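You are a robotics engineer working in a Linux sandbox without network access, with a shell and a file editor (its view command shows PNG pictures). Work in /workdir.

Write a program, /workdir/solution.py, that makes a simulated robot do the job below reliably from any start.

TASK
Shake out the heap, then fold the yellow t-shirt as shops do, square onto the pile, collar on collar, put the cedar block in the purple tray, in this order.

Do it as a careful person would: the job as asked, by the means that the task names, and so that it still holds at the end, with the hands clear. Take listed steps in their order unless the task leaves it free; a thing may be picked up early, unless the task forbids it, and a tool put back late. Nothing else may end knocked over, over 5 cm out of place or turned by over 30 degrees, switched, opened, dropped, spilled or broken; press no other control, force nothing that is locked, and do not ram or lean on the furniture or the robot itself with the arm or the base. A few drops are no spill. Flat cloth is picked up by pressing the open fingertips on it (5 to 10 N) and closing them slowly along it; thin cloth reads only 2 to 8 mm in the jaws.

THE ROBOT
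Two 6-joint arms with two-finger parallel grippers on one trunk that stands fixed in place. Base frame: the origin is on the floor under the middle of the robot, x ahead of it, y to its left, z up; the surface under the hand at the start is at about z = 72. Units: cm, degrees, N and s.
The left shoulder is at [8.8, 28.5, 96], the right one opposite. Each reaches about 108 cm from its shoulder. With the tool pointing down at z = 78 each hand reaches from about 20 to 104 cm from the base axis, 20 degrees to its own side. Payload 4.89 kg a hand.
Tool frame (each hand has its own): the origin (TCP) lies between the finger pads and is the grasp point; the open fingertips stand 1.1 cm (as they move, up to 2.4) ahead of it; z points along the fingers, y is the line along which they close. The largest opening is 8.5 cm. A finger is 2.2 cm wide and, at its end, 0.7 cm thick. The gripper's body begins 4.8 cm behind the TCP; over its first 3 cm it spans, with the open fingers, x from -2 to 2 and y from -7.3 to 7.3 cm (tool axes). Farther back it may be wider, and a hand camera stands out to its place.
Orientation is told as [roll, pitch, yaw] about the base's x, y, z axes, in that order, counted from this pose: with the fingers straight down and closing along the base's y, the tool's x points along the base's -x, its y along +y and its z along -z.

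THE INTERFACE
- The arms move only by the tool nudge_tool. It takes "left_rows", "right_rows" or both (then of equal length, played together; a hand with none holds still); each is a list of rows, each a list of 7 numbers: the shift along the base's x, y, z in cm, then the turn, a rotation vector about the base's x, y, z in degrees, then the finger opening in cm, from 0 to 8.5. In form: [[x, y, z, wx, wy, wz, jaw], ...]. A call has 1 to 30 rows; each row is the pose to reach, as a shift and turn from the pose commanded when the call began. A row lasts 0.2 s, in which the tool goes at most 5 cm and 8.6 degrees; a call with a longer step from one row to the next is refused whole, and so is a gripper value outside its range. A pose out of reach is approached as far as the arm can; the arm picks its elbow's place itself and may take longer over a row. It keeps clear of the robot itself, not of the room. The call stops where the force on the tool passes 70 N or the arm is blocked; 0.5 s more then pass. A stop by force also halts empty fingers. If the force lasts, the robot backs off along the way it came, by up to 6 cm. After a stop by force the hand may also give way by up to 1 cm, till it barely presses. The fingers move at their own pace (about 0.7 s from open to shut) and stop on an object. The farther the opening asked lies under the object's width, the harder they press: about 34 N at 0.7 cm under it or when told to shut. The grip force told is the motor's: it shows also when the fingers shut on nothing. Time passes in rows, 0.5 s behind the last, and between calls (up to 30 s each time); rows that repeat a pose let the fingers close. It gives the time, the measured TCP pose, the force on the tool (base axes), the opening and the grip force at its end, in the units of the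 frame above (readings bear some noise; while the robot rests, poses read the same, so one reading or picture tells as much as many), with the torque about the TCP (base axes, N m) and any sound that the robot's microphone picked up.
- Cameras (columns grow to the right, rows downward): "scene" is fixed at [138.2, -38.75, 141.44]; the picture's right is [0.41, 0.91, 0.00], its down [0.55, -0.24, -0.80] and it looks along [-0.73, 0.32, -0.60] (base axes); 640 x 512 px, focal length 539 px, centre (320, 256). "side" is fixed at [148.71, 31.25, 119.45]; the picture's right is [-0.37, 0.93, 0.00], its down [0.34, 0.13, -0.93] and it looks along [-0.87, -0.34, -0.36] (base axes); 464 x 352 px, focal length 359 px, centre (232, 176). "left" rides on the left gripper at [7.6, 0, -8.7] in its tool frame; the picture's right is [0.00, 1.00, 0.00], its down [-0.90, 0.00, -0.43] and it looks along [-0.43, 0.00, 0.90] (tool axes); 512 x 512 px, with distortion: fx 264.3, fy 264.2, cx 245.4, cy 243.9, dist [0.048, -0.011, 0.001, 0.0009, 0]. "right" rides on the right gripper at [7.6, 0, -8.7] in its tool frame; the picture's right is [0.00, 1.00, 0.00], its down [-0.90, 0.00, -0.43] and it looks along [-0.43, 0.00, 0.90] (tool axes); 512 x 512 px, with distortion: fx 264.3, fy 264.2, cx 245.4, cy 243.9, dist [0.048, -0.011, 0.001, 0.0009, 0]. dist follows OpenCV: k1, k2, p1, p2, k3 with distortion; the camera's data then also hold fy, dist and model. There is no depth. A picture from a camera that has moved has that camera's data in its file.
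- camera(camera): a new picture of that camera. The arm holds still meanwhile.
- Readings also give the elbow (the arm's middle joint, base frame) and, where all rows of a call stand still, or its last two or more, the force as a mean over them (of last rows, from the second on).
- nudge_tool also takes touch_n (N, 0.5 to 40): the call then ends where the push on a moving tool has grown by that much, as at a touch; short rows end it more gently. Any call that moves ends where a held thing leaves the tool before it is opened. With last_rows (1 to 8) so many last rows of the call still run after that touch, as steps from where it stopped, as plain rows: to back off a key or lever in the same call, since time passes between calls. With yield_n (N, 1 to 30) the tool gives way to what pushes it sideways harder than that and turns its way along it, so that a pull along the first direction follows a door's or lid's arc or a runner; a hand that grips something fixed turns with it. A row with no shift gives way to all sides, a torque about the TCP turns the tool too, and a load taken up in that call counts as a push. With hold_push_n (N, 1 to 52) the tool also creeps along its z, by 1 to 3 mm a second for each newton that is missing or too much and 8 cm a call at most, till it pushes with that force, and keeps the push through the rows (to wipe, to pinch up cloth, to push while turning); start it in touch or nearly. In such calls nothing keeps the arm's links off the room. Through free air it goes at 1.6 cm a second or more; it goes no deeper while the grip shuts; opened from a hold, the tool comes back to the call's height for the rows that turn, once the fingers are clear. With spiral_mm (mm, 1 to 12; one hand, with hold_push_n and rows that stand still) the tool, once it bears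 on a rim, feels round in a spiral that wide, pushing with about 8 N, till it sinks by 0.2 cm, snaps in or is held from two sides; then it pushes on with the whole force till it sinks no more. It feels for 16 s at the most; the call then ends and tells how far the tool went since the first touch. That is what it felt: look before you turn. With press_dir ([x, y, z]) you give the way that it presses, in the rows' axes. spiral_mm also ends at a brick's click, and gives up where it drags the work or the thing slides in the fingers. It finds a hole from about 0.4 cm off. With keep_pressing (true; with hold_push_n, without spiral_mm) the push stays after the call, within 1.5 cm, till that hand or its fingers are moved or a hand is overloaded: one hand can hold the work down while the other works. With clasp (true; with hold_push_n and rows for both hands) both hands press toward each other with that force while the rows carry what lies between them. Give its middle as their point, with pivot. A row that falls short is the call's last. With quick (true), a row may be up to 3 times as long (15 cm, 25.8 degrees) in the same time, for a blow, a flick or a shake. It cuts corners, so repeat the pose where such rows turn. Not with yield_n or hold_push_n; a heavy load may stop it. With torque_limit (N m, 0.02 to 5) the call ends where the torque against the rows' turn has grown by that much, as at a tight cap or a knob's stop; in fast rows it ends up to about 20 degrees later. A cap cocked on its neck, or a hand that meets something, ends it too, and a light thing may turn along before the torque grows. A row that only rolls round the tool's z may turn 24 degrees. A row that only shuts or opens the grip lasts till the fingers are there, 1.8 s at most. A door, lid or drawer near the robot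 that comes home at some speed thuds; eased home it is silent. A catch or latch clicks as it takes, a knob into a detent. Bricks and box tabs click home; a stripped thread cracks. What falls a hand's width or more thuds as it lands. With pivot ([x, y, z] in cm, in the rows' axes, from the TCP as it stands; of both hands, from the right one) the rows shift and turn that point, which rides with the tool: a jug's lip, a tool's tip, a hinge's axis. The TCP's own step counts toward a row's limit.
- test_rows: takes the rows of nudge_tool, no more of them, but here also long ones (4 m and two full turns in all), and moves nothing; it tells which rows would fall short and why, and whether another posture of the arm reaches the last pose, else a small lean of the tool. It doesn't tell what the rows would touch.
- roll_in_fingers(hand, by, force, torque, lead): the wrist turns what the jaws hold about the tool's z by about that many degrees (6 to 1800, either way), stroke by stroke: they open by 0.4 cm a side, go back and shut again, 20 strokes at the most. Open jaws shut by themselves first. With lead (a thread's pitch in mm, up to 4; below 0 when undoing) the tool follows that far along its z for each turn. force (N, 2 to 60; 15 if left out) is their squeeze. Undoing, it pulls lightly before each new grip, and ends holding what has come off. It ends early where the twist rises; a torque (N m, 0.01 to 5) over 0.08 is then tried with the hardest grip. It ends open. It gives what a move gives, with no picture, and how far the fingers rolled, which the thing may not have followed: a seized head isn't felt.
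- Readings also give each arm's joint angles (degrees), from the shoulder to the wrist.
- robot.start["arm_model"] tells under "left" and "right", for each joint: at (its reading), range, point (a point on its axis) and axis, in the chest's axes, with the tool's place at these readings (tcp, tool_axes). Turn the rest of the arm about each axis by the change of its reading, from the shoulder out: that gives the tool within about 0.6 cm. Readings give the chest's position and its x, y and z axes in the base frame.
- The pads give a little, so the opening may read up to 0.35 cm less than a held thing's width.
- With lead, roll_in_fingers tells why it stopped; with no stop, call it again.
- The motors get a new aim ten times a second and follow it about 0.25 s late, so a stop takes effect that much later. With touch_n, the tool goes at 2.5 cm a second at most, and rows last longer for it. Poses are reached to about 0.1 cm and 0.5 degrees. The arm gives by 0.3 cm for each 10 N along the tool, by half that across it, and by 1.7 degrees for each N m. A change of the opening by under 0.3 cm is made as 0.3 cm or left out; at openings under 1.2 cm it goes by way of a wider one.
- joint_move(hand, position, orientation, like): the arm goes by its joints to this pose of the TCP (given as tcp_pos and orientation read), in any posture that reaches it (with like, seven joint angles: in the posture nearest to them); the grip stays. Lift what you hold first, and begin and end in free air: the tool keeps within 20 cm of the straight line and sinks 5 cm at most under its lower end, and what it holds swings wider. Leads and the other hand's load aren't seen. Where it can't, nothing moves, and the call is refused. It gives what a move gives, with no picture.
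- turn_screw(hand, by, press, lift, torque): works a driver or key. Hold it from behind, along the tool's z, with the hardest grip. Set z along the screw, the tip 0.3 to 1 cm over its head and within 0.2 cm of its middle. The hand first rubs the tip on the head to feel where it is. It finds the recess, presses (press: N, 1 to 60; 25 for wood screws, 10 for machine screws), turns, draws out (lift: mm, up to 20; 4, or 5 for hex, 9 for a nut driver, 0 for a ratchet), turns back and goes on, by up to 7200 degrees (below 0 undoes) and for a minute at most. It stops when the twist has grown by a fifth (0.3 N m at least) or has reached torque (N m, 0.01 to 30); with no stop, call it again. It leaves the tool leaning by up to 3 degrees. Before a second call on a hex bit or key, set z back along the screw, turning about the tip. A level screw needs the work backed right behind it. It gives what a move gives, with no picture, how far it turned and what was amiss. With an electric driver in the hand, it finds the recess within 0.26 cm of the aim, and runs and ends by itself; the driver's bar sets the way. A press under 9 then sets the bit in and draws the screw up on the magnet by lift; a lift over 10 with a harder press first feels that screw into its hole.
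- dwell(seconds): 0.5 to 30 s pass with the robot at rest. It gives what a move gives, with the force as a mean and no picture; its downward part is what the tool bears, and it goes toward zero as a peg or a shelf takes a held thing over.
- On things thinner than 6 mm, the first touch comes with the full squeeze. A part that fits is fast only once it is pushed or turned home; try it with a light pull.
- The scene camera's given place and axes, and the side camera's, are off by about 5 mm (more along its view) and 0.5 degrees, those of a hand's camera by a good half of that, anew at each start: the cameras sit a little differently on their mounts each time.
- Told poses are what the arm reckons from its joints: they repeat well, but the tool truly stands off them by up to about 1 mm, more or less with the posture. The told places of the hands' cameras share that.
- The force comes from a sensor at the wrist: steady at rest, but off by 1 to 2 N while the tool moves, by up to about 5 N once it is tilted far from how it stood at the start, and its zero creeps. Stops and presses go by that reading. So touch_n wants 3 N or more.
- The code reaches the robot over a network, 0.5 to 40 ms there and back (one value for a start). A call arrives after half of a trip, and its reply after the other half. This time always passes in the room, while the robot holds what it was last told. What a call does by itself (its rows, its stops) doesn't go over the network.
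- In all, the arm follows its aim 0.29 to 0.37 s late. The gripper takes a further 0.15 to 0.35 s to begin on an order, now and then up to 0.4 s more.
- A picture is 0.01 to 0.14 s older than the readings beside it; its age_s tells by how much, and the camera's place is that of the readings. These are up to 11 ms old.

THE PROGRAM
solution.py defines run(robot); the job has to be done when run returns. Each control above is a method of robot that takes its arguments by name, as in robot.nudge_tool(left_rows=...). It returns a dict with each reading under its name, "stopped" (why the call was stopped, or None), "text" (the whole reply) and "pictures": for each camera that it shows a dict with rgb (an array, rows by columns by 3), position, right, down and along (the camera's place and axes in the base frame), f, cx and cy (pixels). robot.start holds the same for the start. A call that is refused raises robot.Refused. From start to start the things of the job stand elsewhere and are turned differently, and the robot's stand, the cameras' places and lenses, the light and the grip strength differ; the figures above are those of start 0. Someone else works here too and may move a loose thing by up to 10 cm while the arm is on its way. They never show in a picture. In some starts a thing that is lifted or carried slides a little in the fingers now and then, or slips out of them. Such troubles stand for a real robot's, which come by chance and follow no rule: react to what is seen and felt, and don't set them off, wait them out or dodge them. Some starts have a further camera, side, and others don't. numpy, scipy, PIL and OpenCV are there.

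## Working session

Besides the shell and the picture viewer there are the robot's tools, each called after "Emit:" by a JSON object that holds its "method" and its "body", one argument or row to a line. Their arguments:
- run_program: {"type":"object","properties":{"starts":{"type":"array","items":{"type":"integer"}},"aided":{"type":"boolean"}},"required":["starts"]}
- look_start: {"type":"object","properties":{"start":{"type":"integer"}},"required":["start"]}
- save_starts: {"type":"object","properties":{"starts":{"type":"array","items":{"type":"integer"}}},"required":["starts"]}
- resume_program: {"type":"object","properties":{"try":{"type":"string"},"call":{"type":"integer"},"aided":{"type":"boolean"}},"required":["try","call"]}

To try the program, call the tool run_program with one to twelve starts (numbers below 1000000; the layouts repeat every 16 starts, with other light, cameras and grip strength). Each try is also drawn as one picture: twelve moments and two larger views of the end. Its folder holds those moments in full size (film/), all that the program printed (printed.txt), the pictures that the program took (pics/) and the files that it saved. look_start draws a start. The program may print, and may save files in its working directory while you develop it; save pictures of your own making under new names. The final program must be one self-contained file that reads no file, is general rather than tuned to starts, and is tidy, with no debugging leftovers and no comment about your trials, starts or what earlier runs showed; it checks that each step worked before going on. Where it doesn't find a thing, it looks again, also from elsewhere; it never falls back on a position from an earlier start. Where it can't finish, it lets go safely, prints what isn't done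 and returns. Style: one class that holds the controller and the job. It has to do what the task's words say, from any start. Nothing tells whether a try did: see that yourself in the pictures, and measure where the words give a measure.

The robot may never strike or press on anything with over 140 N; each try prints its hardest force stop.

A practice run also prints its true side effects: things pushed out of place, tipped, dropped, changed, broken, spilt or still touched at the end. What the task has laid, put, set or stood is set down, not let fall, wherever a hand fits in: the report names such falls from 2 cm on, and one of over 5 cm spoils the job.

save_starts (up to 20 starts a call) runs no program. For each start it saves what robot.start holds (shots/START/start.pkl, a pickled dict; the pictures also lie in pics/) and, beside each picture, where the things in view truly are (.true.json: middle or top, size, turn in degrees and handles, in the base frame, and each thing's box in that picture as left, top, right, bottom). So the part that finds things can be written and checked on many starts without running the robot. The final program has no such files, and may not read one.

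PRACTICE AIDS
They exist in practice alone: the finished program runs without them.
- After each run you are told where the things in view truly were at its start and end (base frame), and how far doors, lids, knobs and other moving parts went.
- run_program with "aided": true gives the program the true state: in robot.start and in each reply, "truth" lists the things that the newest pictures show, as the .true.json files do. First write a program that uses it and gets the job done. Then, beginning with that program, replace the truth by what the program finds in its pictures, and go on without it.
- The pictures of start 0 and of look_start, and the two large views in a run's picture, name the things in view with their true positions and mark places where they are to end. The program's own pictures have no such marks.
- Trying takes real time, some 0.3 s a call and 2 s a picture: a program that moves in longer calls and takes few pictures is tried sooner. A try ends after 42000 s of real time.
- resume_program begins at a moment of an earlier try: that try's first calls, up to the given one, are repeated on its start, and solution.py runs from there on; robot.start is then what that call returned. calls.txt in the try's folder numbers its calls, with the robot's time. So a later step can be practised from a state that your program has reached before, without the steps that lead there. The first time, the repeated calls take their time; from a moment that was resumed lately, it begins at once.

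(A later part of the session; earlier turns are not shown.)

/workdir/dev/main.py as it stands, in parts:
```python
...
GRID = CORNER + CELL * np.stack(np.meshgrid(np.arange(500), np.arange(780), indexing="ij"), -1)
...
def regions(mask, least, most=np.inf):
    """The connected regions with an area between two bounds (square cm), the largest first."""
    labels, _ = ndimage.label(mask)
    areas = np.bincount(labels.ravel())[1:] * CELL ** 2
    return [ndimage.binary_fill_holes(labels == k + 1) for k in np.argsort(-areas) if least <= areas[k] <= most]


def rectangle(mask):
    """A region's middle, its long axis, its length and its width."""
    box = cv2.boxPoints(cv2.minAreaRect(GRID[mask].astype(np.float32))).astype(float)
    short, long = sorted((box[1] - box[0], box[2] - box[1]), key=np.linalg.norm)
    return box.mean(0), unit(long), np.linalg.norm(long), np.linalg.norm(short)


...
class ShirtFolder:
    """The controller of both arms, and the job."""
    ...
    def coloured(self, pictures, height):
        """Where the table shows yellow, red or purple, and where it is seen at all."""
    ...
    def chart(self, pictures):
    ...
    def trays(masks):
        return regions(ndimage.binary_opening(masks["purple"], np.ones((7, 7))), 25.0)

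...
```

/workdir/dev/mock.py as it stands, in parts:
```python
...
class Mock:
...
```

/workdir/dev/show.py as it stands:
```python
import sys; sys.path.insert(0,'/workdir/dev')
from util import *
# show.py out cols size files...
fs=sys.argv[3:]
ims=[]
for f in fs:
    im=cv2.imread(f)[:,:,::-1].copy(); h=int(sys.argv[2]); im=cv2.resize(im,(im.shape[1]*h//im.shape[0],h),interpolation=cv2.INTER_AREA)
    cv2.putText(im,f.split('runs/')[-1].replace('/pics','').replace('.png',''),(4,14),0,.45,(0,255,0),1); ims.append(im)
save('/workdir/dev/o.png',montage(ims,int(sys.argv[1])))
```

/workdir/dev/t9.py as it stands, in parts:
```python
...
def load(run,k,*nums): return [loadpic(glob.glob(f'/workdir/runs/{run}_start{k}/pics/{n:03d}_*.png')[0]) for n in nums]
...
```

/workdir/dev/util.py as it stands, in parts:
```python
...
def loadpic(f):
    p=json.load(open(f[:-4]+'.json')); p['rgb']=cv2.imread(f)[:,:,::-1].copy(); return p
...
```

View /workdir/dev/o.png

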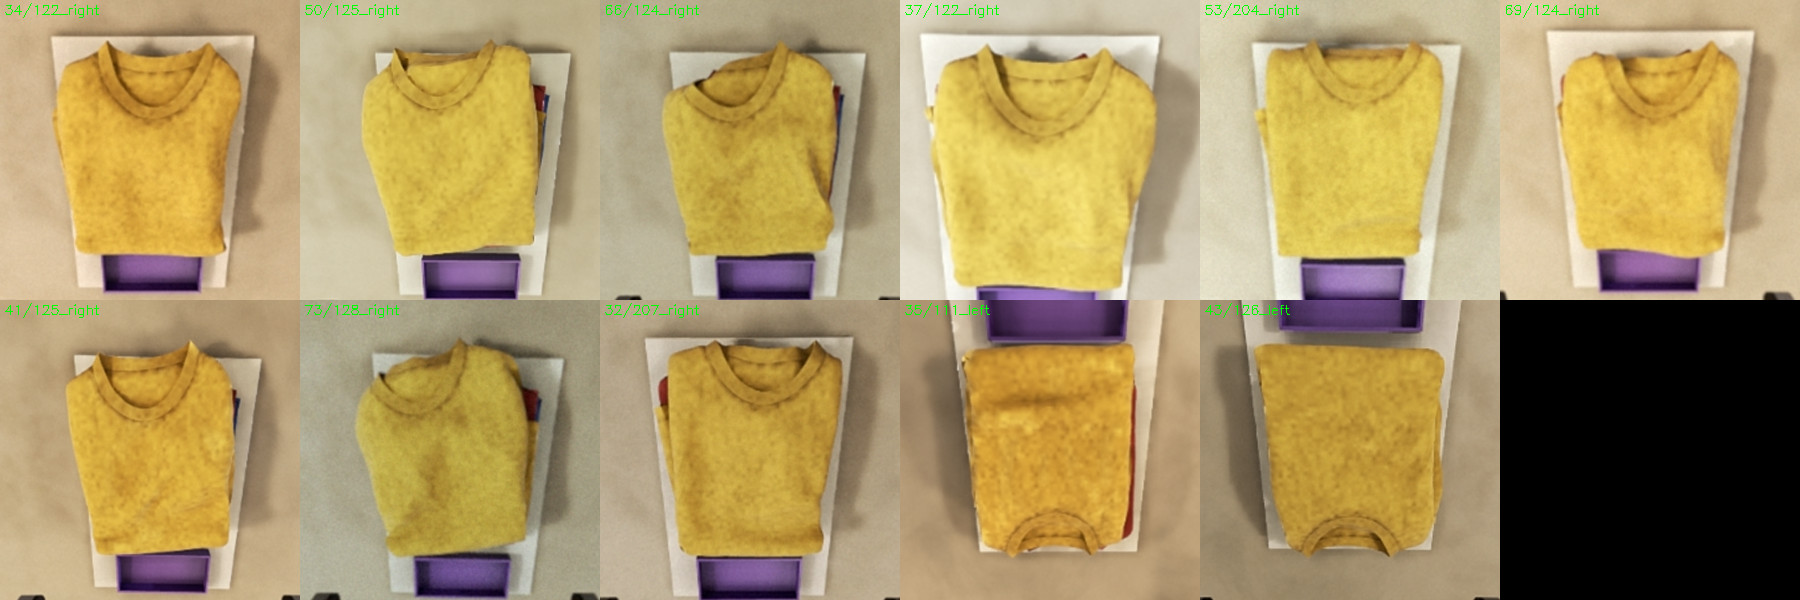

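```bash
cd /workdir && for s in 53 57 32; do echo "== $s"; grep -vE "^\[.*\]   (down|pinched|lifted|taut|laid)|plans|place" runs/014_start$s/log.txt | cut -c1-250 | head -48; done; cat dev/snaps.py dev/fin.py
```

```text
== 53
[    0   0.0] BACK 12
[   11   7.8] pile [77.1, -35.6, -178.1] [23.0, 19.0]
[   14  11.0] snap 1 [68.1, 38.5] 299
[  225  29.5] snap 2 [66.4, 9.7] 636
[  225  29.5] hems [(np.float32(2.28), array([ 73.4,  12.5, 177.2])), (np.float32(2.59), array([58.7, -1. , 24.2]))]
[  652  56.6] snap 3 [66.0, 1.0] 1086
[  652  56.6] hems [(np.float32(2.53), array([ 66.9, -19.1,  79. ])), (np.float32(0.71), array([50.2, -0.6,  5.8]))]
[  652  56.6] flat [49.3, -0.5, 4.8] 11.28 -3.87 -5.86 34.75
[  935  88.2] snap 4 [57.4, 5.9] 1391
[  935  88.2] hems [(np.float32(0.8), array([ 56.3, -14.7,  87.4])), (np.float32(3.06), array([ 74.5,  -1.4, 166.9])), (np.float32(3.25), array([  65.6,   20.2, -122.4])), (np.float32(3.54), array([ 50.9,  19.5, -57.4]))]
[  935  88.2] flat [56.4, -15.2, 87.3] 1.18 -1.3 -1.51 43.21
[  935  88.2] front [52.099998474121094, 44.70000076293945]
[ 1201 119.2] snap 5 [63.0, 0.2] 1335
[ 1201 119.2] hems [(np.float32(2.28), array([ 59.3, -18. ,  76.4])), (np.float32(2.07), array([ 80.6,  -7.6, 161.3])), (np.float32(0.66), array([42.7,  1.2,  0.3]))]
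[ 1201 119.2] flat [42.3, 1.3, 0.8] 1.11 2.87 -5.18 43.3
[ 1446 144.3] snap 6 [66.6, 6.4] 1326
[ 1446 144.3] hems [(np.float32(2.03), array([ 85.1,   1.7, 172. ])), (np.float32(3.59), array([  78.4,   16.3, -132.4])), (np.float32(0.56), array([46.7,  3.5,  9.7]))]
[ 1446 144.3] flat [46.2, 3.5, 10.6] 1.73 0.95 -5.0 42.47
[ 1447 144.3] front [1.600000023841858, 3.200000047683716]
[ 1447 144.3] take 2.73 13.34
[ 1447 144.3] take 33.73 13.01
[ 1546 155.2]   folded | [ 78.4 14.8 73.3 10.7 6.4 -34.1] F [0.8, 0.2, 0.6] T [-9.0, 13.0] w 0.21 j 36 36 | [ 48.2 7.7 73.3 10.5 6.7 -34.1] F [-0.9, -0.3, -0.1] T [1.0, -11.0] w 0.23 j 16 -16
[ 1573 160.7] snap 7 [67.4, 3.8] 1090
[ 1573 160.7] side [46.0, 3.9, 11.5] [8.9, 8.9, 9.0, 9.1, 9.1, 9.2, 9.3, 9.3, 9.3, 9.4, 9.4, 9.3, 9.3, 9.3, 9.1, 9.1, 9.7, 10.4, 10.3, 9.8, 9.1, 8.7, 8.1, 7.6, 7.3]
[ 1573 160.7] SETBACK a side did not fold straight
[ 1584 171.4] pile [75.9, -32.4, -178.5] [23.0, 18.9]
[ 1588 174.5] snap 8 [67.4, 3.8] 1102
[ 1588 174.5] hems [(np.float32(1.2), array([ 85. ,   1.9, 172.4])), (np.float32(2.46), array([ 58.4,  16. , -74.9]))]
[ 1588 174.5] flat [86.6, 1.5, 168.9] 8.82 -1.17 5.81 43.08
[ 1724 188.2]     ! left hand out of reach, approached as far as the arm can: row 6 (row 6: the arm would meet the other arm; short by 0.4 cm and 0.0 degrees)
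[ 1842 204.1] snap 9 [59.0, 2.5] 1297
[ 1842 204.1] hems [(np.float32(2.25), array([ 56.7, -15.5,  88.3])), (np.float32(0.45), array([ 54.2,  22.6, -73.1])), (np.float32(2.15), array([40.5,  1.6,  1.2]))]
[ 1842 204.1] flat [54.2, 22.8, -72.8] 2.56 0.85 -5.47 42.24
[ 2030 233.3] snap 10 [59.9, 1.9] 1408
[ 2030 233.3] hems [(np.float32(2.63), array([ 69.2, -14.8, 110.2])), (np.float32(0.57), array([ 58.8,  23.2, -91.1]))]
[ 2030 233.3] flat [59.4, 23.1, -90.9] 1.3 -5.69 -0.15 42.93
[ 2030 233.3] front [8.600000381469727, 4.5]
[ 2178 263.8] snap 11 [63.9, 3.4] 1380
[ 2178 263.8] hems [(np.float32(3.76), array([  77. ,   10.6, -143.8])), (np.float32(0.66), array([43. ,  3. , -0.6]))]
[ 2178 263.8] flat [43.0, 3.5, -1.1] 1.24 -1.13 0.14 42.78
[ 2178 263.8] front [3.299999952316284, 4.5]
[ 2178 263.8] take 2.17 13.32
[ 2178 263.8] take 35.17 16.69
[ 2232 273.9]   folded | [ 78.1 4.4 73.3 -0.7 -0.3 -34.8] F [0.0, 0.3, 1.1] T [-16.0, 4.0] w 0.31 j 32 31 | [ 45.2 7.2 73.1 -1.2 -0.4 -34.8] F [0.2, 0.5, 0.1] T [-12.0, 0.0] w 0.23 j 32 -32
[ 2248 279.6] snap 12 [63.4, -0.2] 1047
[ 2248 279.6] side [42.8, 3.9, -1.4] [8.7, 8.8, 8.8, 8.8, 8.9, 8.9, 8.9, 9.0, 9.0, 9.0, 9.1, 9.1, 9.2, 9.2, 9.2, 9.0, 9.0, 8.8, 8.9, 8.9, 8.7, 8.5, 8.5, 8.3, 8.3]
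[ 2248 279.6] take 2.42 13.31
[ 2248 279.6] take 34.96 16.04
== 57
[    0   0.0] BACK 12
[    9   6.0] pile [81.4, -40.5, -179.1] [22.4, 18.7]
[   12   8.6] snap 1 [70.4, 32.2] 296
[  194  25.6] snap 2 [67.7, 8.0] 641
[  194  25.6] hems [(np.float32(2.52), array([59.3, -2. , 20.8])), (np.float32(2.28), array([ 74.8,  10.3, 172.6]))]
[  671  55.5] snap 3 [65.7, -0.2] 1082
[  671  55.5] hems [(np.float32(2.51), array([ 67.1, -19.6,  80.3])), (np.float32(0.8), array([50. , -1.4,  5.8]))]
[  671  55.5] flat [49.0, -1.8, 4.6] 11.43 -3.38 -5.02 35.11
[  934  85.4] snap 4 [58.5, 5.9] 1395
[  934  85.4] hems [(np.float32(0.93), array([ 56.8, -14.8,  85.6])), (np.float32(3.69), array([  66.7,   18.7, -128.5])), (np.float32(3.59), array([ 52.6,  19.5, -59.8])), (np.float32(1.88), array([41. ,  3.5,  4. ]))]
[  934  85.4] flat [57.1, -15.1, 85.6] 0.86 -1.59 -0.96 42.97
[  934  85.4] front [44.5, 58.79999923706055]
[ 1205 116.8] snap 5 [63.4, 0.1] 1364
[ 1205 116.8] hems [(np.float32(2.12), array([ 59.8, -18.1,  75.6])), (np.float32(2.25), array([ 81. ,  -8.3, 161.6])), (np.float32(3.59), array([  77.2,    7.8, -142. ])), (np.float32(0.78), array([42.9,  1.2,  1. ]))]
[ 1205 116.8] flat [42.7, 1.3, -0.8] 0.87 0.78 -4.84 43.13
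[ 1206 116.8] front [4.400000095367432, 4.300000190734863]
[ 1206 116.8] take 1.74 13.48
[ 1206 116.8] take 32.64 12.65
[ 1312 127.7]   folded | [ 44.5 4.9 73.2 -0.7 -0.8 -34.8] F [1.2, 0.7, 2.2] T [-25.0, 18.0] w 0.27 j 47 47 | [ 75.4 6.2 73.3 -0.8 -0.4 -34.8] F [-0.8, -0.1, 1.9] T [-17.0, -6.0] w 0.24 j 20 -19
[ 1337 133.5] snap 6 [63.7, -2.3] 1132
[ 1337 133.5] side [42.6, 2.2, -1.0] [8.6, 8.6, 8.7, 8.9, 9.0, 9.0, 9.0, 9.3, 9.3, 9.3, 9.4, 9.4, 9.4, 9.2, 9.2, 10.0, 11.5, 11.8, 11.8, 10.3, 9.6, 8.9, 8.7, 8.7, 8.7]
[ 1337 133.5] SETBACK a side did not fold straight
[ 1352 146.0] SETBACK the pile is not to be seen
[ 1354 148.6] END
== 32
[    0   0.0] BACK 90
[   10   5.8] pile [67.3, -40.3, -177.6] [23.1, 19.2]
[   12   7.8] snap 1 [60.5, 37.0] 305
[  231  25.6] snap 2 [63.1, 7.0] 627
[  231  25.6] hems [(np.float32(2.34), array([  69.4,   10.9, -173.7])), (np.float32(2.6), array([56.5, -4.9, 30.6]))]
[  634  51.9] snap 3 [66.6, -1.6] 1122
[  634  51.9] hems [(np.float32(2.22), array([ 67.1, -21.4,  81.1])), (np.float32(0.82), array([50.3, -3.7,  5.8]))]
[  635  51.9] flat [49.5, -3.9, 5.7] 10.68 -4.24 -4.9 35.99
[  920  82.7] snap 4 [58.3, 5.4] 1384
[  920  82.7] hems [(np.float32(1.07), array([ 57. , -14.9,  87.2])), (np.float32(3.73), array([  66. ,   18.6, -126.4])), (np.float32(3.64), array([ 52.2,  19.4, -58.8])), (np.float32(1.66), array([41.3,  3.2,  2.9]))]
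[  920  82.7] flat [57.0, -15.5, 87.1] 0.89 -0.73 -1.08 42.67
[  920  82.7] front [62.599998474121094, 71.5]
[ 1202 114.7] snap 5 [62.4, -0.3] 1274
[ 1202 114.7] hems [(np.float32(2.04), array([ 59. , -17. ,  86.7])), (np.float32(2.6), array([ 77.3,  -6.4, 146.1])), (np.float32(2.37), array([ 56.8,  15.3, -83.2])), (np.float32(0.85), array([42.7, -1.2,  0.9]))]
[ 1202 114.7] flat [42.0, -0.7, 1.9] 1.52 1.75 -0.52 43.52
[ 1202 114.7] front [5.0, 5.5]
[ 1202 114.7] take 2.3 13.09
[ 1202 114.7] take 29.04 14.43
[ 1319 124.8]   folded | [ 44.1 3.8 73.3 2.3 1.1 -35.1] F [0.9, 0.5, 1.4] T [-14.0, 5.0] w 0.24 j 50 50 | [ 70.9 4.4 73.3 1.8 1.4 -35.2] F [1.5, -0.8, 3.0] T [-14.0, 21.0] w 0.28 j 16 -16
[ 1347 129.6] snap 6 [62.3, -3.1] 1007
[ 1347 129.6] side [41.8, -0.1, 1.5] [8.8, 8.8, 9.0, 9.0, 8.9, 8.9, 9.1, 9.0, 9.0, 9.0, 8.9, 8.9, 9.1, 9.1, 8.8, 8.5, 8.2, 8.4, 8.6, 8.6, 8.5, 8.0, 7.7, 6.9, 6.4]
[ 1347 129.6] SETBACK a side did not fold straight
[ 1357 138.2] pile [67.3, -40.3, -177.4] [23.1, 19.2]
[ 1361 140.6] snap 7 [62.3, -3.1] 1009
[ 1361 140.6] hems [(np.float32(2.06), array([ 58.8, -16.6,  85.8])), (np.float32(3.02), array([ 77. ,  -6.1, 147. ]))]
[ 1608 167.8] snap 8 [70.1, -0.4] 833
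[ 1608 167.8] hems [(np.float32(1.96), array([ 68.3, -16.7,  68.5])), (np.float32(1.36), array([ 58.9,   5.3, -17.4]))]
[ 1608 167.8] flat [59.3, 3.0, -23.3] 15.79 18.5 2.7 31.29
[ 1857 198.6] snap 9 [56.9, 0.1] 1391
[ 1857 198.6] hems [(np.float32(2.85), array([ 46.7, -18.3,  60.6])), (np.float32(2.75), array([ 68.6, -12.5, 142.4])), (np.float32(2.79), array([  75. ,    5. , -179.3])), (np.float32(2.8), array([ 52.6,  18.1, -88.2])), (np.float32(0.77), array([36
[ 1857 198.6] flat [36.2, 3.6, -8.3] 3.68 -3.04 -6.67 42.06
[ 2032 231.0] snap 10 [57.1, 5.5] 1413
[ 2032 231.0] hems [(np.float32(1.1), array([ 56.9, -14.6,  88.6])), (np.float32(3.34), array([ 49.2,  19.4, -59.1]))]
[ 2032 231.0] flat [56.8, -15.6, 89.4] 0.8 -2.61 -2.41 43.11
[ 2032 231.0] front [6.5, 8.100000381469727]
[ 2187 262.8] snap 11 [63.2, 0.9] 1414
[ 2187 262.8] hems [(np.float32(3.62), array([ 76.3,  -6.4, 144.9])), (np.float32(3.69), array([  76.5,    8.8, -145.5])), (np.float32(0.98), array([42. ,  0.6, -1.7]))]
[ 2187 262.8] flat [42.1, 1.2, -0.6] 0.99 -2.23 -2.37 43.44
[ 2187 262.8] front [4.5, 5.900000095367432]
[ 2187 262.8] take 1.98 12.8
[ 2187 262.8] take 35.51 16.12
[ 2239 273.1]   folded | [ 77.6 3.4 73.3 -0.1 -0.3 -34.8] F [0.6, 0.5, 1.8] T [-19.0, 3.0] w 0.32 j 33 33 | [ 44.1 5.8 73.2 -0.6 -0.5 -35.1] F [1.6, -1.2, 1.8] T [-6.0, 19.0] w 0.24 j 30 -30
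[ 2255 278.1] snap 12 [62.8, -2.4] 1095
[ 2255 278.1] side [41.7, 2.0, -1.4] [8.5, 8.8, 8.9, 8.9, 9.2, 9.2, 9.3, 9.3, 9.1, 9.1, 9.1, 8.9, 9.0, 9.0, 8.8, 8.8, 8.9, 8.9, 8.9, 8.7, 9.0, 9.0, 8.8, 8.9, 8.7]
[ 2255 278.1] take 2.01 13.0
[ 2255 278.1] take 35.2 16.7
[ 2324 289.4]   folded | [43.5 -2.3 73.2 -1.2 1. 35. ] F [-0.9, -0.5, -0.6] T [1.0, -8.0] w 0.28 j 24 24 | [76.9 -0.7 73.3 -1.3 0.9 34.9] F [-0.8, 0.7, -1.5] T [-15.0, -13.0] w 0.32 j 36 -37
[ 2343 294.6] snap 13 [62.6, 1.0] 756
import sys; sys.path.insert(0,'/workdir/dev')
from util import *
# snaps.py run first last starts...
run,a,b=sys.argv[1],int(sys.argv[2]),int(sys.argv[3]); rows=[]
for d in ([f'runs/{run}_start{s}' for s in sys.argv[4:]] or sorted(glob.glob(f'runs/{run}_start*'),key=lambda d:int(d.split('start')[1]))):
    fs=sorted(glob.glob(d+'/snap_*.png')); fs=fs[a:b] if b else fs[a:]
    ims=[cv2.imread(f)[:,:,::-1].copy() for f in fs]; n=(b-a)
    ims+=[np.zeros((240,240,3),np.uint8)]*(n-len(ims))
    cv2.putText(ims[0],d.split('start')[1],(2,232),0,.6,(0,255,0),2); rows.append(np.hstack(ims))
save('dev/o.png',np.vstack(rows))
import sys,re; sys.path.insert(0,'/workdir/dev')
from util import *
# fin.py run tag [starts]: the pictures taken at log lines (by clock) -> rows
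def pics_at(d,t,w=.45):
    calls=[l.split() for l in open(d+'/calls.txt')]; cams=[c for c in calls if c[3]=='camera']
    fs=[f for f in sorted(glob.glob(d+'/pics/*.png')) if '/000_' not in f]
    return [f for c,f in zip(cams,fs) if abs(float(c[1])-t)<=w]
def times(d,tag): return [float(re.match(r'\[ *\d+ +([\d.]+)\]',l).group(1)) for l in open(d+'/log.txt') if re.match(r'\[ *\d+ +[\d.]+\] +'+tag,l)]
def crop(f,size):
    p=loadpic(f); im=p['rgb']; c=im.astype(float)+4
    m=((c[...,2]/c[...,1]<.5)&(c[...,1]/c[...,0]>.62)&(c[...,0]>80)).astype(np.uint8); m=cv2.morphologyEx(m,cv2.MORPH_OPEN,np.ones((5,5)))
    n,l,st,ce=cv2.connectedComponentsWithStats(m)
    if n<2: u,h=np.array(im.shape[1::-1])/2,200
    else: k=1+np.argmax(st[1:,4]); u=st[k,:2]+st[k,2:4]/2; h=max(max(st[k,2:4])*.72,40)
    s=size/2/h; M=np.array([[s,0,size/2-s*u[0]],[0,s,size/2-s*u[1]]]); o=cv2.warpAffine(im,M,(size,size),flags=cv2.INTER_CUBIC)
    cv2.putText(o,f.split('start')[-1].replace('/pics','').replace('.png',''),(4,14),0,.45,(0,255,0),1); return o
if __name__=='__main__':
    run,size,cols=sys.argv[1],int(sys.argv[2]),int(sys.argv[3]); tags=sys.argv[4].split(','); ims=[]
    for d in ([f'runs/{run}_start{s}' for s in sys.argv[5:]] or sorted(glob.glob(f'runs/{run}_start*'),key=lambda d:int(d.split('start')[1]))):
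        for tag in tags:
            name,i,j=(tag.split(':')+['-1','0'])[:3] if tag.count(':')==0 else tag.split(':')
            try: ims.append(crop(pics_at(d,times(d,name)[int(i)])[int(j)],size))
            except Exception as e: ims.append(np.zeros((size,size,3),np.uint8))
    save('dev/o.png',montage(ims,cols))
```

```bash
cd /workdir && python dev/snaps.py 014 1 11 53 57 32
```

```text
(no output)
```

View /workdir/dev/o.png

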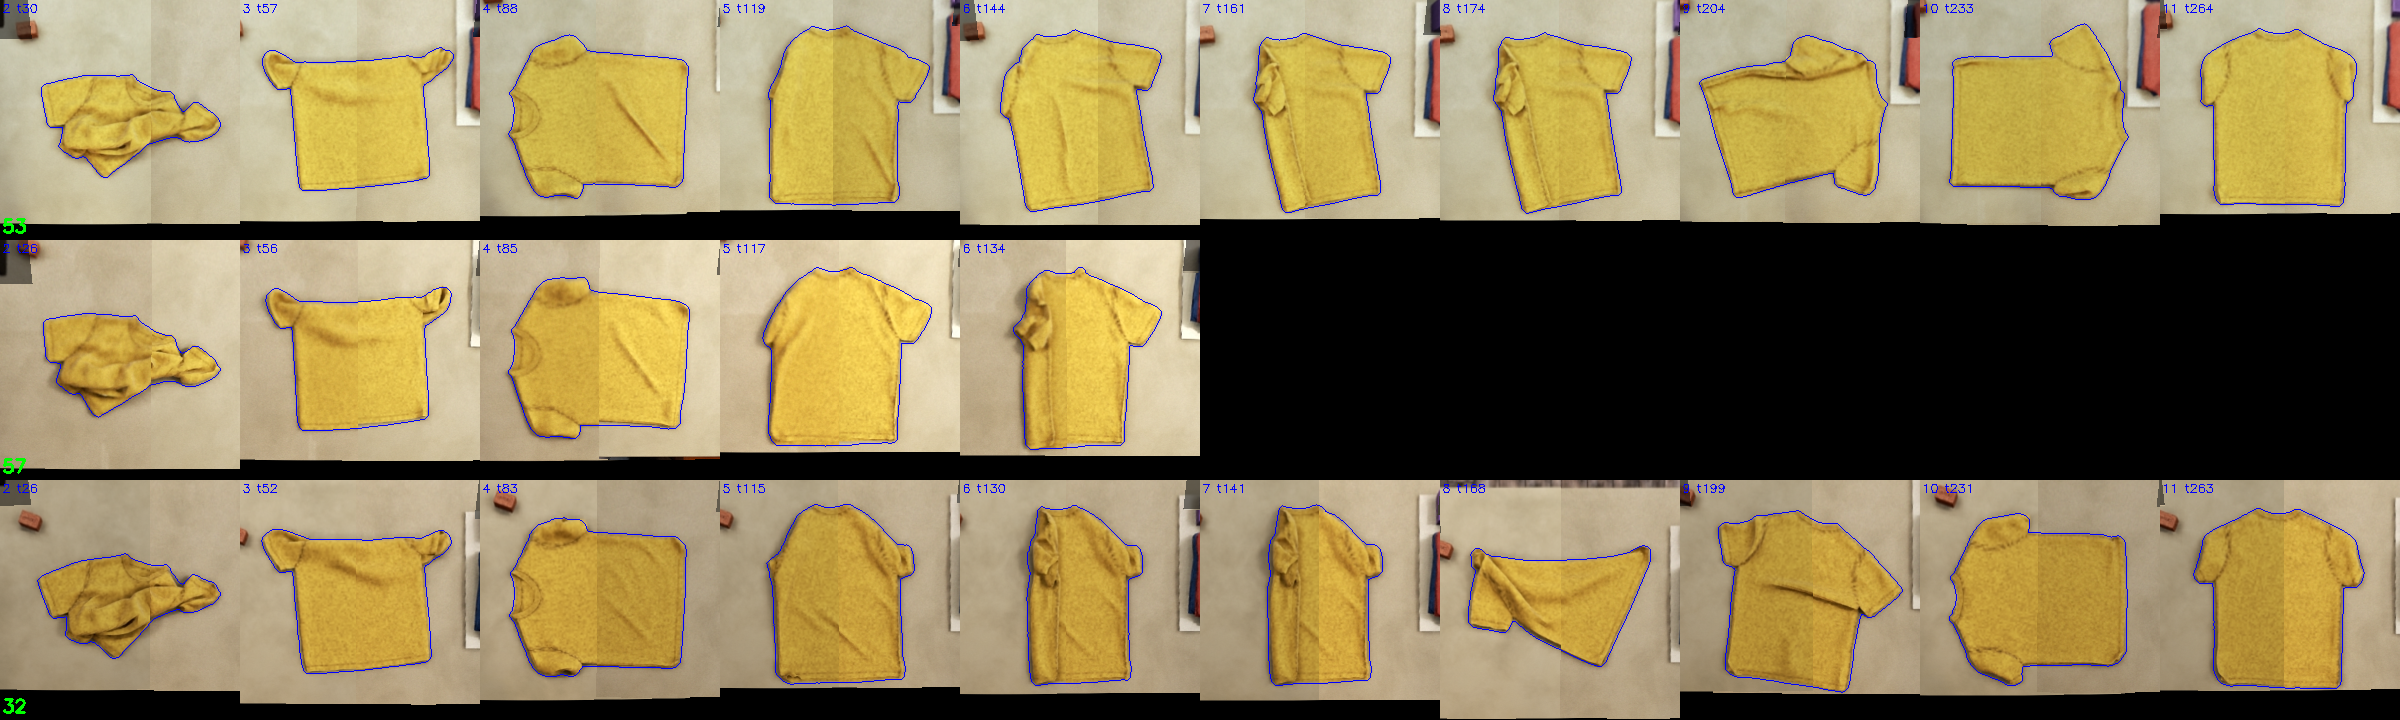

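```bash
cd /workdir && cat dev/t9.py dev/util.py; tail -22 runs/014_start57/calls.txt | cut -c1-150; ls runs/014_start57/pics | tail -12
```

```text
from mock import *
from util import *
def load(run,k,*nums): return [loadpic(glob.glob(f'/workdir/runs/{run}_start{k}/pics/{n:03d}_*.png')[0]) for n in nums]
def folder(run,k):
    r=Mock(k); b=ShirtFolder(r); r.b=b
    b.chart(load(run,k,2,3,5,6)); return b
if __name__=='__main__':
    b=folder('012',2); pics=load('012',2,103,104)
    b.shirt=regions(b.coloured(pics,.4)['yellow'],120)[0]
    ring=outline(b.shirt)
    before, after = unit(ring - np.roll(ring, 8, 0)), unit(np.roll(ring, -8, 0) - ring)
    bend = np.degrees(np.arctan2(before[:, 0] * after[:, 1] - before[:, 1] * after[:, 0], (before * after).sum(1)))
    corners = np.flatnonzero((bend > 30) & (bend == ndimage.maximum_filter1d(bend, 17, mode="wrap")))
    print(len(ring)); 
    for c in corners: print(c,ring[c],bend[c])
import pickle,cv2,numpy as np,json,glob,os
def project(p,P):
    d=np.asarray(P,float)-np.asarray(p['position'])
    z=d@np.asarray(p['along']); x=d@np.asarray(p['right'])/z; y=d@np.asarray(p['down'])/z
    if 'dist' in p:
        k1,k2,p1,p2,k3=p['dist']; r=x*x+y*y; g=1+k1*r+k2*r*r+k3*r**3
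        x,y=x*g+2*p1*x*y+p2*(r+2*x*x), y*g+p1*(r+2*y*y)+2*p2*x*y
        z=np.where(r>2.5,-1,z)
    u=x*p['f']+p['cx']; v=y*p.get('fy',p['f'])+p['cy']
    return np.stack([np.where(z>0,u,-1),np.where(z>0,v,-1)],-1)
def ortho(p,z=72,x0=20,x1=135,y0=-80,y1=90,res=0.25):
    xs=np.arange(x1,x0,-res); ys=np.arange(y1,y0,-res)
    X,Y=np.meshgrid(xs,ys,indexing='ij')
    uv=project(p,np.stack([X,Y,np.full_like(X,z)],-1)).astype(np.float32)
    return cv2.remap(p['rgb'],uv[...,0],uv[...,1],cv2.INTER_CUBIC)
def grid(im,x1,y1,res,step=10):
    im=im.copy();H,W=im.shape[:2]
    for x in range(0,200,step):
        r=int((x1-x)/res)
        if 0<=r<H: cv2.line(im,(0,r),(8,r),(0,255,0),1); cv2.putText(im,str(x),(10,r+4),0,.35,(0,255,0),1)
    for y in range(-200,200,step):
        c=int((y1-y)/res)
        if 0<=c<W: cv2.line(im,(c,0),(c,8),(0,255,0),1); cv2.putText(im,str(y),(c-8,20),0,.35,(0,255,0),1)
    return im
def loadpic(f):
    p=json.load(open(f[:-4]+'.json')); p['rgb']=cv2.imread(f)[:,:,::-1].copy(); return p
def montage(ims,n,size=None):
    if size: ims=[cv2.resize(i,size,interpolation=cv2.INTER_AREA) for i in ims]
    H=max(i.shape[0] for i in ims);W=max(i.shape[1] for i in ims)
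    ims=[np.pad(i,((0,H-i.shape[0]),(0,W-i.shape[1]),(0,0))) for i in ims]
    while len(ims)%n: ims.append(np.zeros_like(ims[0]))
    return np.vstack([np.hstack(ims[i:i+n]) for i in range(0,len(ims),n)])
def save(f,im): cv2.imwrite(f,np.ascontiguousarray(im[:,:,::-1]))
56 116.9 s camera
57 120.4 s nudge_tool
58 121.6 s nudge_tool
59 124.0 s nudge_tool
60 127.7 s nudge_tool
61 127.7 s camera
62 130.7 s nudge_tool
63 133.5 s nudge_tool
64 133.5 s camera
65 133.5 s camera
66 136.0 s nudge_tool
67 138.0 s nudge_tool
68 138.0 s camera
69 138.0 s camera
70 140.3 s nudge_tool
71 140.3 s camera
72 140.3 s camera
73 143.9 s nudge_tool
74 143.9 s camera
75 146.0 s nudge_tool
76 146.0 s camera
77 148.6 s nudge_tool
089_left.json
089_left.png
090_right.json
090_right.png
092_left.json
092_left.png
093_right.json
093_right.png
096_right.json
096_right.png
098_right.json
098_right.png
```

```bash
cd /workdir && python dev/show.py 3 512 runs/014_start57/pics/{089_left,090_right,092_left,093_right,096_right,098_right}.png
```

```text
(no output)
```

View /workdir/dev/o.png

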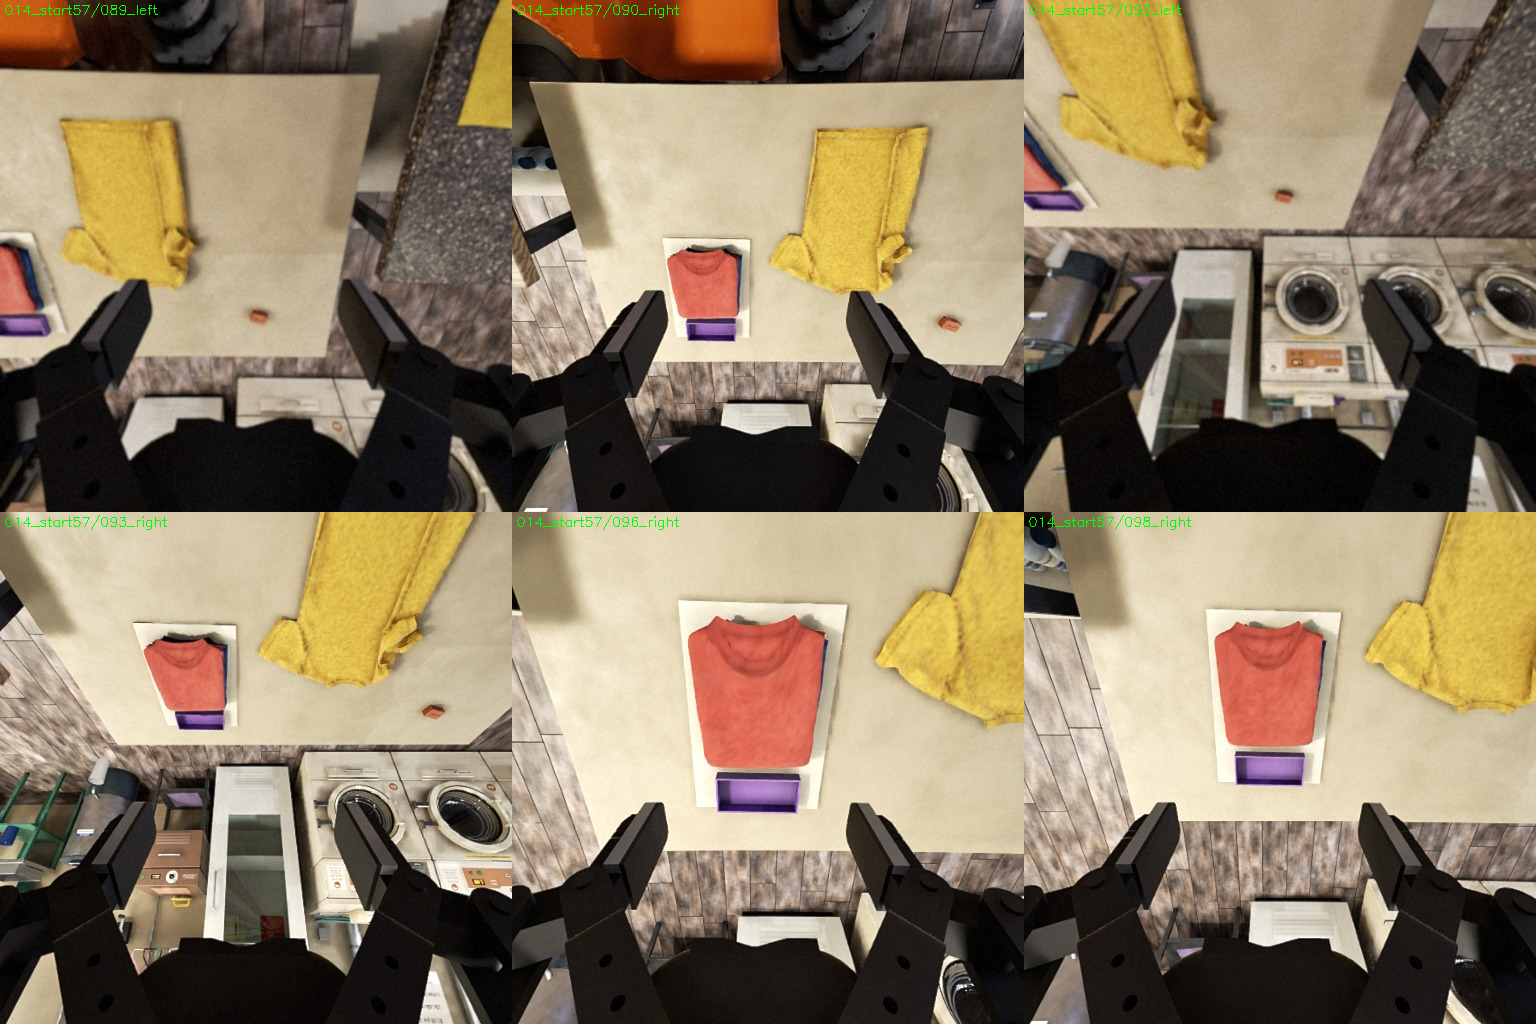

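```bash
cd /workdir/dev && cat > t10.py <<'EOF'
from t9 import *
import re
def allpics(run,k):
    d=f'/workdir/runs/{run}_start{k}'
    calls=[l.split() for l in open(d+'/calls.txt')]; cams=[c for c in calls if c[3]=='camera']
    fs=[f for f in sorted(glob.glob(d+'/pics/*.png')) if '/000_' not in f]
    return [(float(c[1]),f) for c,f in zip(cams,fs)]
def fold2(run,k):
    r=Mock(k%16); b=ShirtFolder(r); r.b=b
    b.chart([loadpic(f) for t,f in allpics(run,k)[:4]]); return b
if __name__=='__main__':
    b=fold2('014',57); t=GRID[b.table]; print(t.min(0),t.max(0))
    b.chart(load('014',57,89,90,92,93)); t=GRID[b.table]; print(t.min(0),t.max(0))
    b=fold2('014',53)
    for t,f in allpics('014',53)[4:40]:
        if 'right' in f:
            m=b.coloured([loadpic(f)],3.5); r=regions(m['red'],100); tr=b.trays(m)
            print(t,f[-14:],[ (rectangle(x)[0],round(rectangle(x)[2],1),round(rectangle(x)[3],1)) for x in r[:1]],[rectangle(x)[0] for x in tr])
EOF
python t10.py; grep -n "" ../runs/014_start53/log.txt | sed -n 20,48p | cut -c1-250
```

```text
[ 33.8 -74. ] [117.5  53. ]
[ 34.2 -33.5] [116.   52.5]
7.8 /009_right.png [(array([ 77.1, -35.6]), np.float64(22.2), np.float64(18.2))] [array([ 93.1, -34.9])]
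29.5 /023_right.png [(array([ 75.1, -35.5]), np.float64(19.0), np.float64(18.2))] []
56.6 /040_right.png [(array([ 75.2, -35.6]), np.float64(18.8), np.float64(18.5))] []
88.3 /058_right.png [(array([ 72.1, -35.5]), np.float64(19.1), np.float64(12.6))] []
119.2 /075_right.png [(array([ 75.1, -35.5]), np.float64(19.0), np.float64(18.2))] []
144.3 /090_right.png [(array([ 75.3, -32.6]), np.float64(22.0), np.float64(18.7))] [array([ 91.4, -26. ])]
160.8 /101_right.png [(array([ 75.5, -32.2]), np.float64(22.0), np.float64(19.0))] []
166.4 /105_right.png [(array([ 75.6, -32.4]), np.float64(22.8), np.float64(18.2))] [array([ 91. , -31.9])]
168.0 /109_right.png [(array([ 75.6, -32.1]), np.float64(22.6), np.float64(18.5))] [array([ 90.8, -31.8])]
171.4 /111_right.png [(array([ 75.9, -32.4]), np.float64(22.2), np.float64(18.2))] [array([ 91.8, -31.9])]
174.5 /114_right.png [(array([ 75.4, -32.2]), np.float64(21.8), np.float64(19.0))] []
204.2 /129_right.png [(array([ 71. , -32.2]), np.float64(19.0), np.float64(13.0))] []
233.3 /144_right.png [(array([ 75.5, -32.6]), np.float64(22.2), np.float64(18.7))] [array([ 91. , -26.2])]
263.9 /158_right.png [(array([ 75.5, -32.6]), np.float64(22.2), np.float64(18.7))] [array([ 91.4, -26.1])]
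20:[  652  56.6] flat [49.3, -0.5, 4.8] 11.28 -3.87 -5.86 34.75
21:[  653  56.6] plans [5.5, -13.8, 6.4, -26.3, 5.5, -13.8, 6.4, -26.3]
22:[  670  62.8]   down | [ 49.4 14.3 72. -130.4 -1.9 1.6] F [0.2, 0.0, 2.4] T [-2.0, 6.0] w 4.03 j -113 -113 | [ 52.3 -15.3 72.1 -38. -1.5 -2. ] F [0.1, -1.0, 0.8] T [15.0, 6.0] w 4.03 j 53 -53
23:[  687  63.8]   down | [ 49.4 14.3 72. -130.4 -2.  1.7] F [-0.1, 0.2, 5.0] T [-4.0, 4.0] w 4.03 j -113 -113 | [ 52.4 -15.3 72. -38. -1.5 -2. ] F [-1.4, -1.3, 9.1] T [11.0, 8.0] w 4.08 j 53 -53
24:[  731  66.2]   pinched | [ 50.7 13.1 72.1 -130.3 -1.9 2. ] F [0.7, 0.6, 4.5] T [0.0, 6.0] w 0.23 j -113 -112 | [ 53.6 -14. 72.1 -37.9 -1.6 -2.3] F [-1.5, -1.4, 5.9] T [19.0, -2.0] w 0.29 j 53 -54
25:[  805  71.6]   lifted | [ 44.9 17.2 119. -46.2 -0.1 -0.1] F [0.2, -0.1, -0.1] T [-3.0, 1.0] w 0.23 j -30 -30 | [ 71.2 17.1 119.1 46. -16. -14.5] F [-1.0, -0.8, -0.8] T [10.0, -14.0] w 0.29 j -13 13
26:[  825  73.5]   taut | [ 42.6 17.2 119. -46.2 -0.3 -0.1] F [3.1, -0.3, -0.6] T [2.0, -5.0] w 0.23 j -30 -30 | [ 73.4 17.2 119.2 46. -18.4 -16.6] F [-3.4, -0.3, -0.8] T [5.0, -5.0] w 0.31 j -14 14
27:[  917  82.4]   laid | [ 43. -13.3 73.2 -45.7 0.4 -0.3] F [1.8, 0.0, 0.0] T [0.0, -2.0] w 0.23 j -1 -1 | [ 73.2 -13.4 73.2 46.6 -0.6 -0.4] F [-1.9, -0.7, -0.2] T [11.0, 4.0] w 0.29 j -34 34
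28:[  931  85.2] place [65.0, 1.8] wanted [-1.0, -0.0]
29:[  935  88.2] snap 4 [57.4, 5.9] 1391
30:[  935  88.2] hems [(np.float32(0.8), array([ 56.3, -14.7,  87.4])), (np.float32(3.06), array([ 74.5,  -1.4, 166.9])), (np.float32(3.25), array([  65.6,   20.2, -122.4])), (np.float32(3.54), array([ 50.9,  19.5, -57.4]))]
31:[  935  88.2] flat [56.4, -15.2, 87.3] 1.18 -1.3 -1.51 43.21
32:[  935  88.2] front [52.099998474121094, 44.70000076293945]
33:[  935  88.2] plans [-11.7, 5.2, -11.7, 5.2, 12.2, 3.9, 5.2, 12.2, 3.9, 5.2]
34:[  946  93.1]   down | [ 70.5 -14.7 72. 41.5 1.5 -1.6] F [0.3, 0.0, 2.0] T [2.0, 3.0] w 4.08 j 74 74 | [ 42.2 -13.3 72.1 -47.4 -2.2 -1.3] F [-0.3, -1.3, 5.9] T [16.0, 8.0] w 4.03 j 69 -69
35:[  956  94.1]   down | [ 70.5 -14.7 72. 41.5 1.5 -1.7] F [0.6, -0.2, 3.8] T [8.0, 6.0] w 4.08 j 74 74 | [ 42.2 -13.3 72.1 -47.4 -2.2 -1.3] F [-0.3, -1.6, 5.7] T [20.0, 6.0] w 4.03 j 69 -69
36:[  989  96.5]   pinched | [ 69.5 -13.4 72.1 41.8 1.4 -1.7] F [-0.7, -1.3, 6.7] T [-1.0, 7.0] w 0.31 j 74 74 | [ 43.6 -12.2 72.1 -47.4 -2.6 -1.2] F [-1.4, -1.2, 8.9] T [10.0, 0.0] w 0.29 j 69 -69
37:[ 1053 101.6]   lifted | [ 76.1 14.2 119. 89.8 -0.3 24.4] F [-0.8, -0.6, -0.6] T [1.0, -13.0] w 0.31 j 93 93 | [ 76.3 -10.7 118.9 90. 0.1 -25.3] F [-0.5, 0.1, -0.8] T [-1.0, -6.0] w 0.29 j -84 84
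38:[ 1076 103.7]   taut | [ 76.2 17.1 119. 89.8 -0.3 24.5] F [-0.8, -3.0, -0.4] T [-7.0, -13.0] w 0.31 j 90 90 | [ 76.3 -13.5 118.9 90. 0.1 -25.4] F [0.1, 2.4, -1.3] T [16.0, 1.0] w 0.29 j -87 87
39:[ 1178 112.5]   laid | [ 45.5 16.8 73.2 45.9 -25. 24.4] F [0.0, -2.3, -1.1] T [-13.0, -9.0] w 0.31 j 54 53 | [ 45.5 -13.3 73.3 134.6 -25.4 -24.7] F [-1.2, 1.4, -0.1] T [16.0, -18.0] w 0.29 j -120 121
40:[ 1196 114.7] place [65.0, 1.8] wanted [-1.0, -0.0]
41:[ 1201 119.2] snap 5 [63.0, 0.2] 1335
42:[ 1201 119.2] hems [(np.float32(2.28), array([ 59.3, -18. ,  76.4])), (np.float32(2.07), array([ 80.6,  -7.6, 161.3])), (np.float32(0.66), array([42.7,  1.2,  0.3]))]
43:[ 1201 119.2] flat [42.3, 1.3, 0.8] 1.11 2.87 -5.18 43.3
44:[ 1201 119.2] plans [6.5, 6.5]
45:[ 1217 123.4]   down | [ 80. 12. 72.1 -31.5 1.2 2.4] F [0.1, -0.3, 2.6] T [2.0, 5.0] w 4.08 j -20 -20 | [ 75.7 -21.1 72.5 25.4 0.8 -1.4] F [-1.9, -2.7, 10.9] T [-41.0, 5.0] w 4.08 j -20 20
46:[ 1256 125.8]   pinched | [ 79. 10.5 72.1 -31.4 1.4 2.2] F [1.6, 0.1, 5.8] T [0.0, 8.0] w 0.31 j -19 -19 | [ 75.1 -19.4 72.5 25.3 0.8 -1.7] F [0.5, -3.1, 7.5] T [5.0, 13.0] w 0.21 j -18 19
47:[ 1311 129.8]   lifted | [ 55.5 16.3 119. -24.1 -0.1 -0.3] F [0.3, -0.2, -0.5] T [0.0, 3.0] w 0.31 j -10 -11 | [ 55.4 -12.8 119. 32.8 -0.2 0.3] F [0.4, -0.4, -0.3] T [7.0, 8.0] w 0.21 j -16 16
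48:[ 1338 132.0]   taut | [ 55.5 19.4 118.9 -24.1 -0.1 -0.2] F [-0.1, -2.7, -0.6] T [-5.0, 1.0] w 0.31 j -14 -14 | [ 55.5 -15.8 119. 33. -0.2 0.1] F [0.5, 1.3, -0.4] T [23.0, 7.0] w 0.21 j -19 19
```

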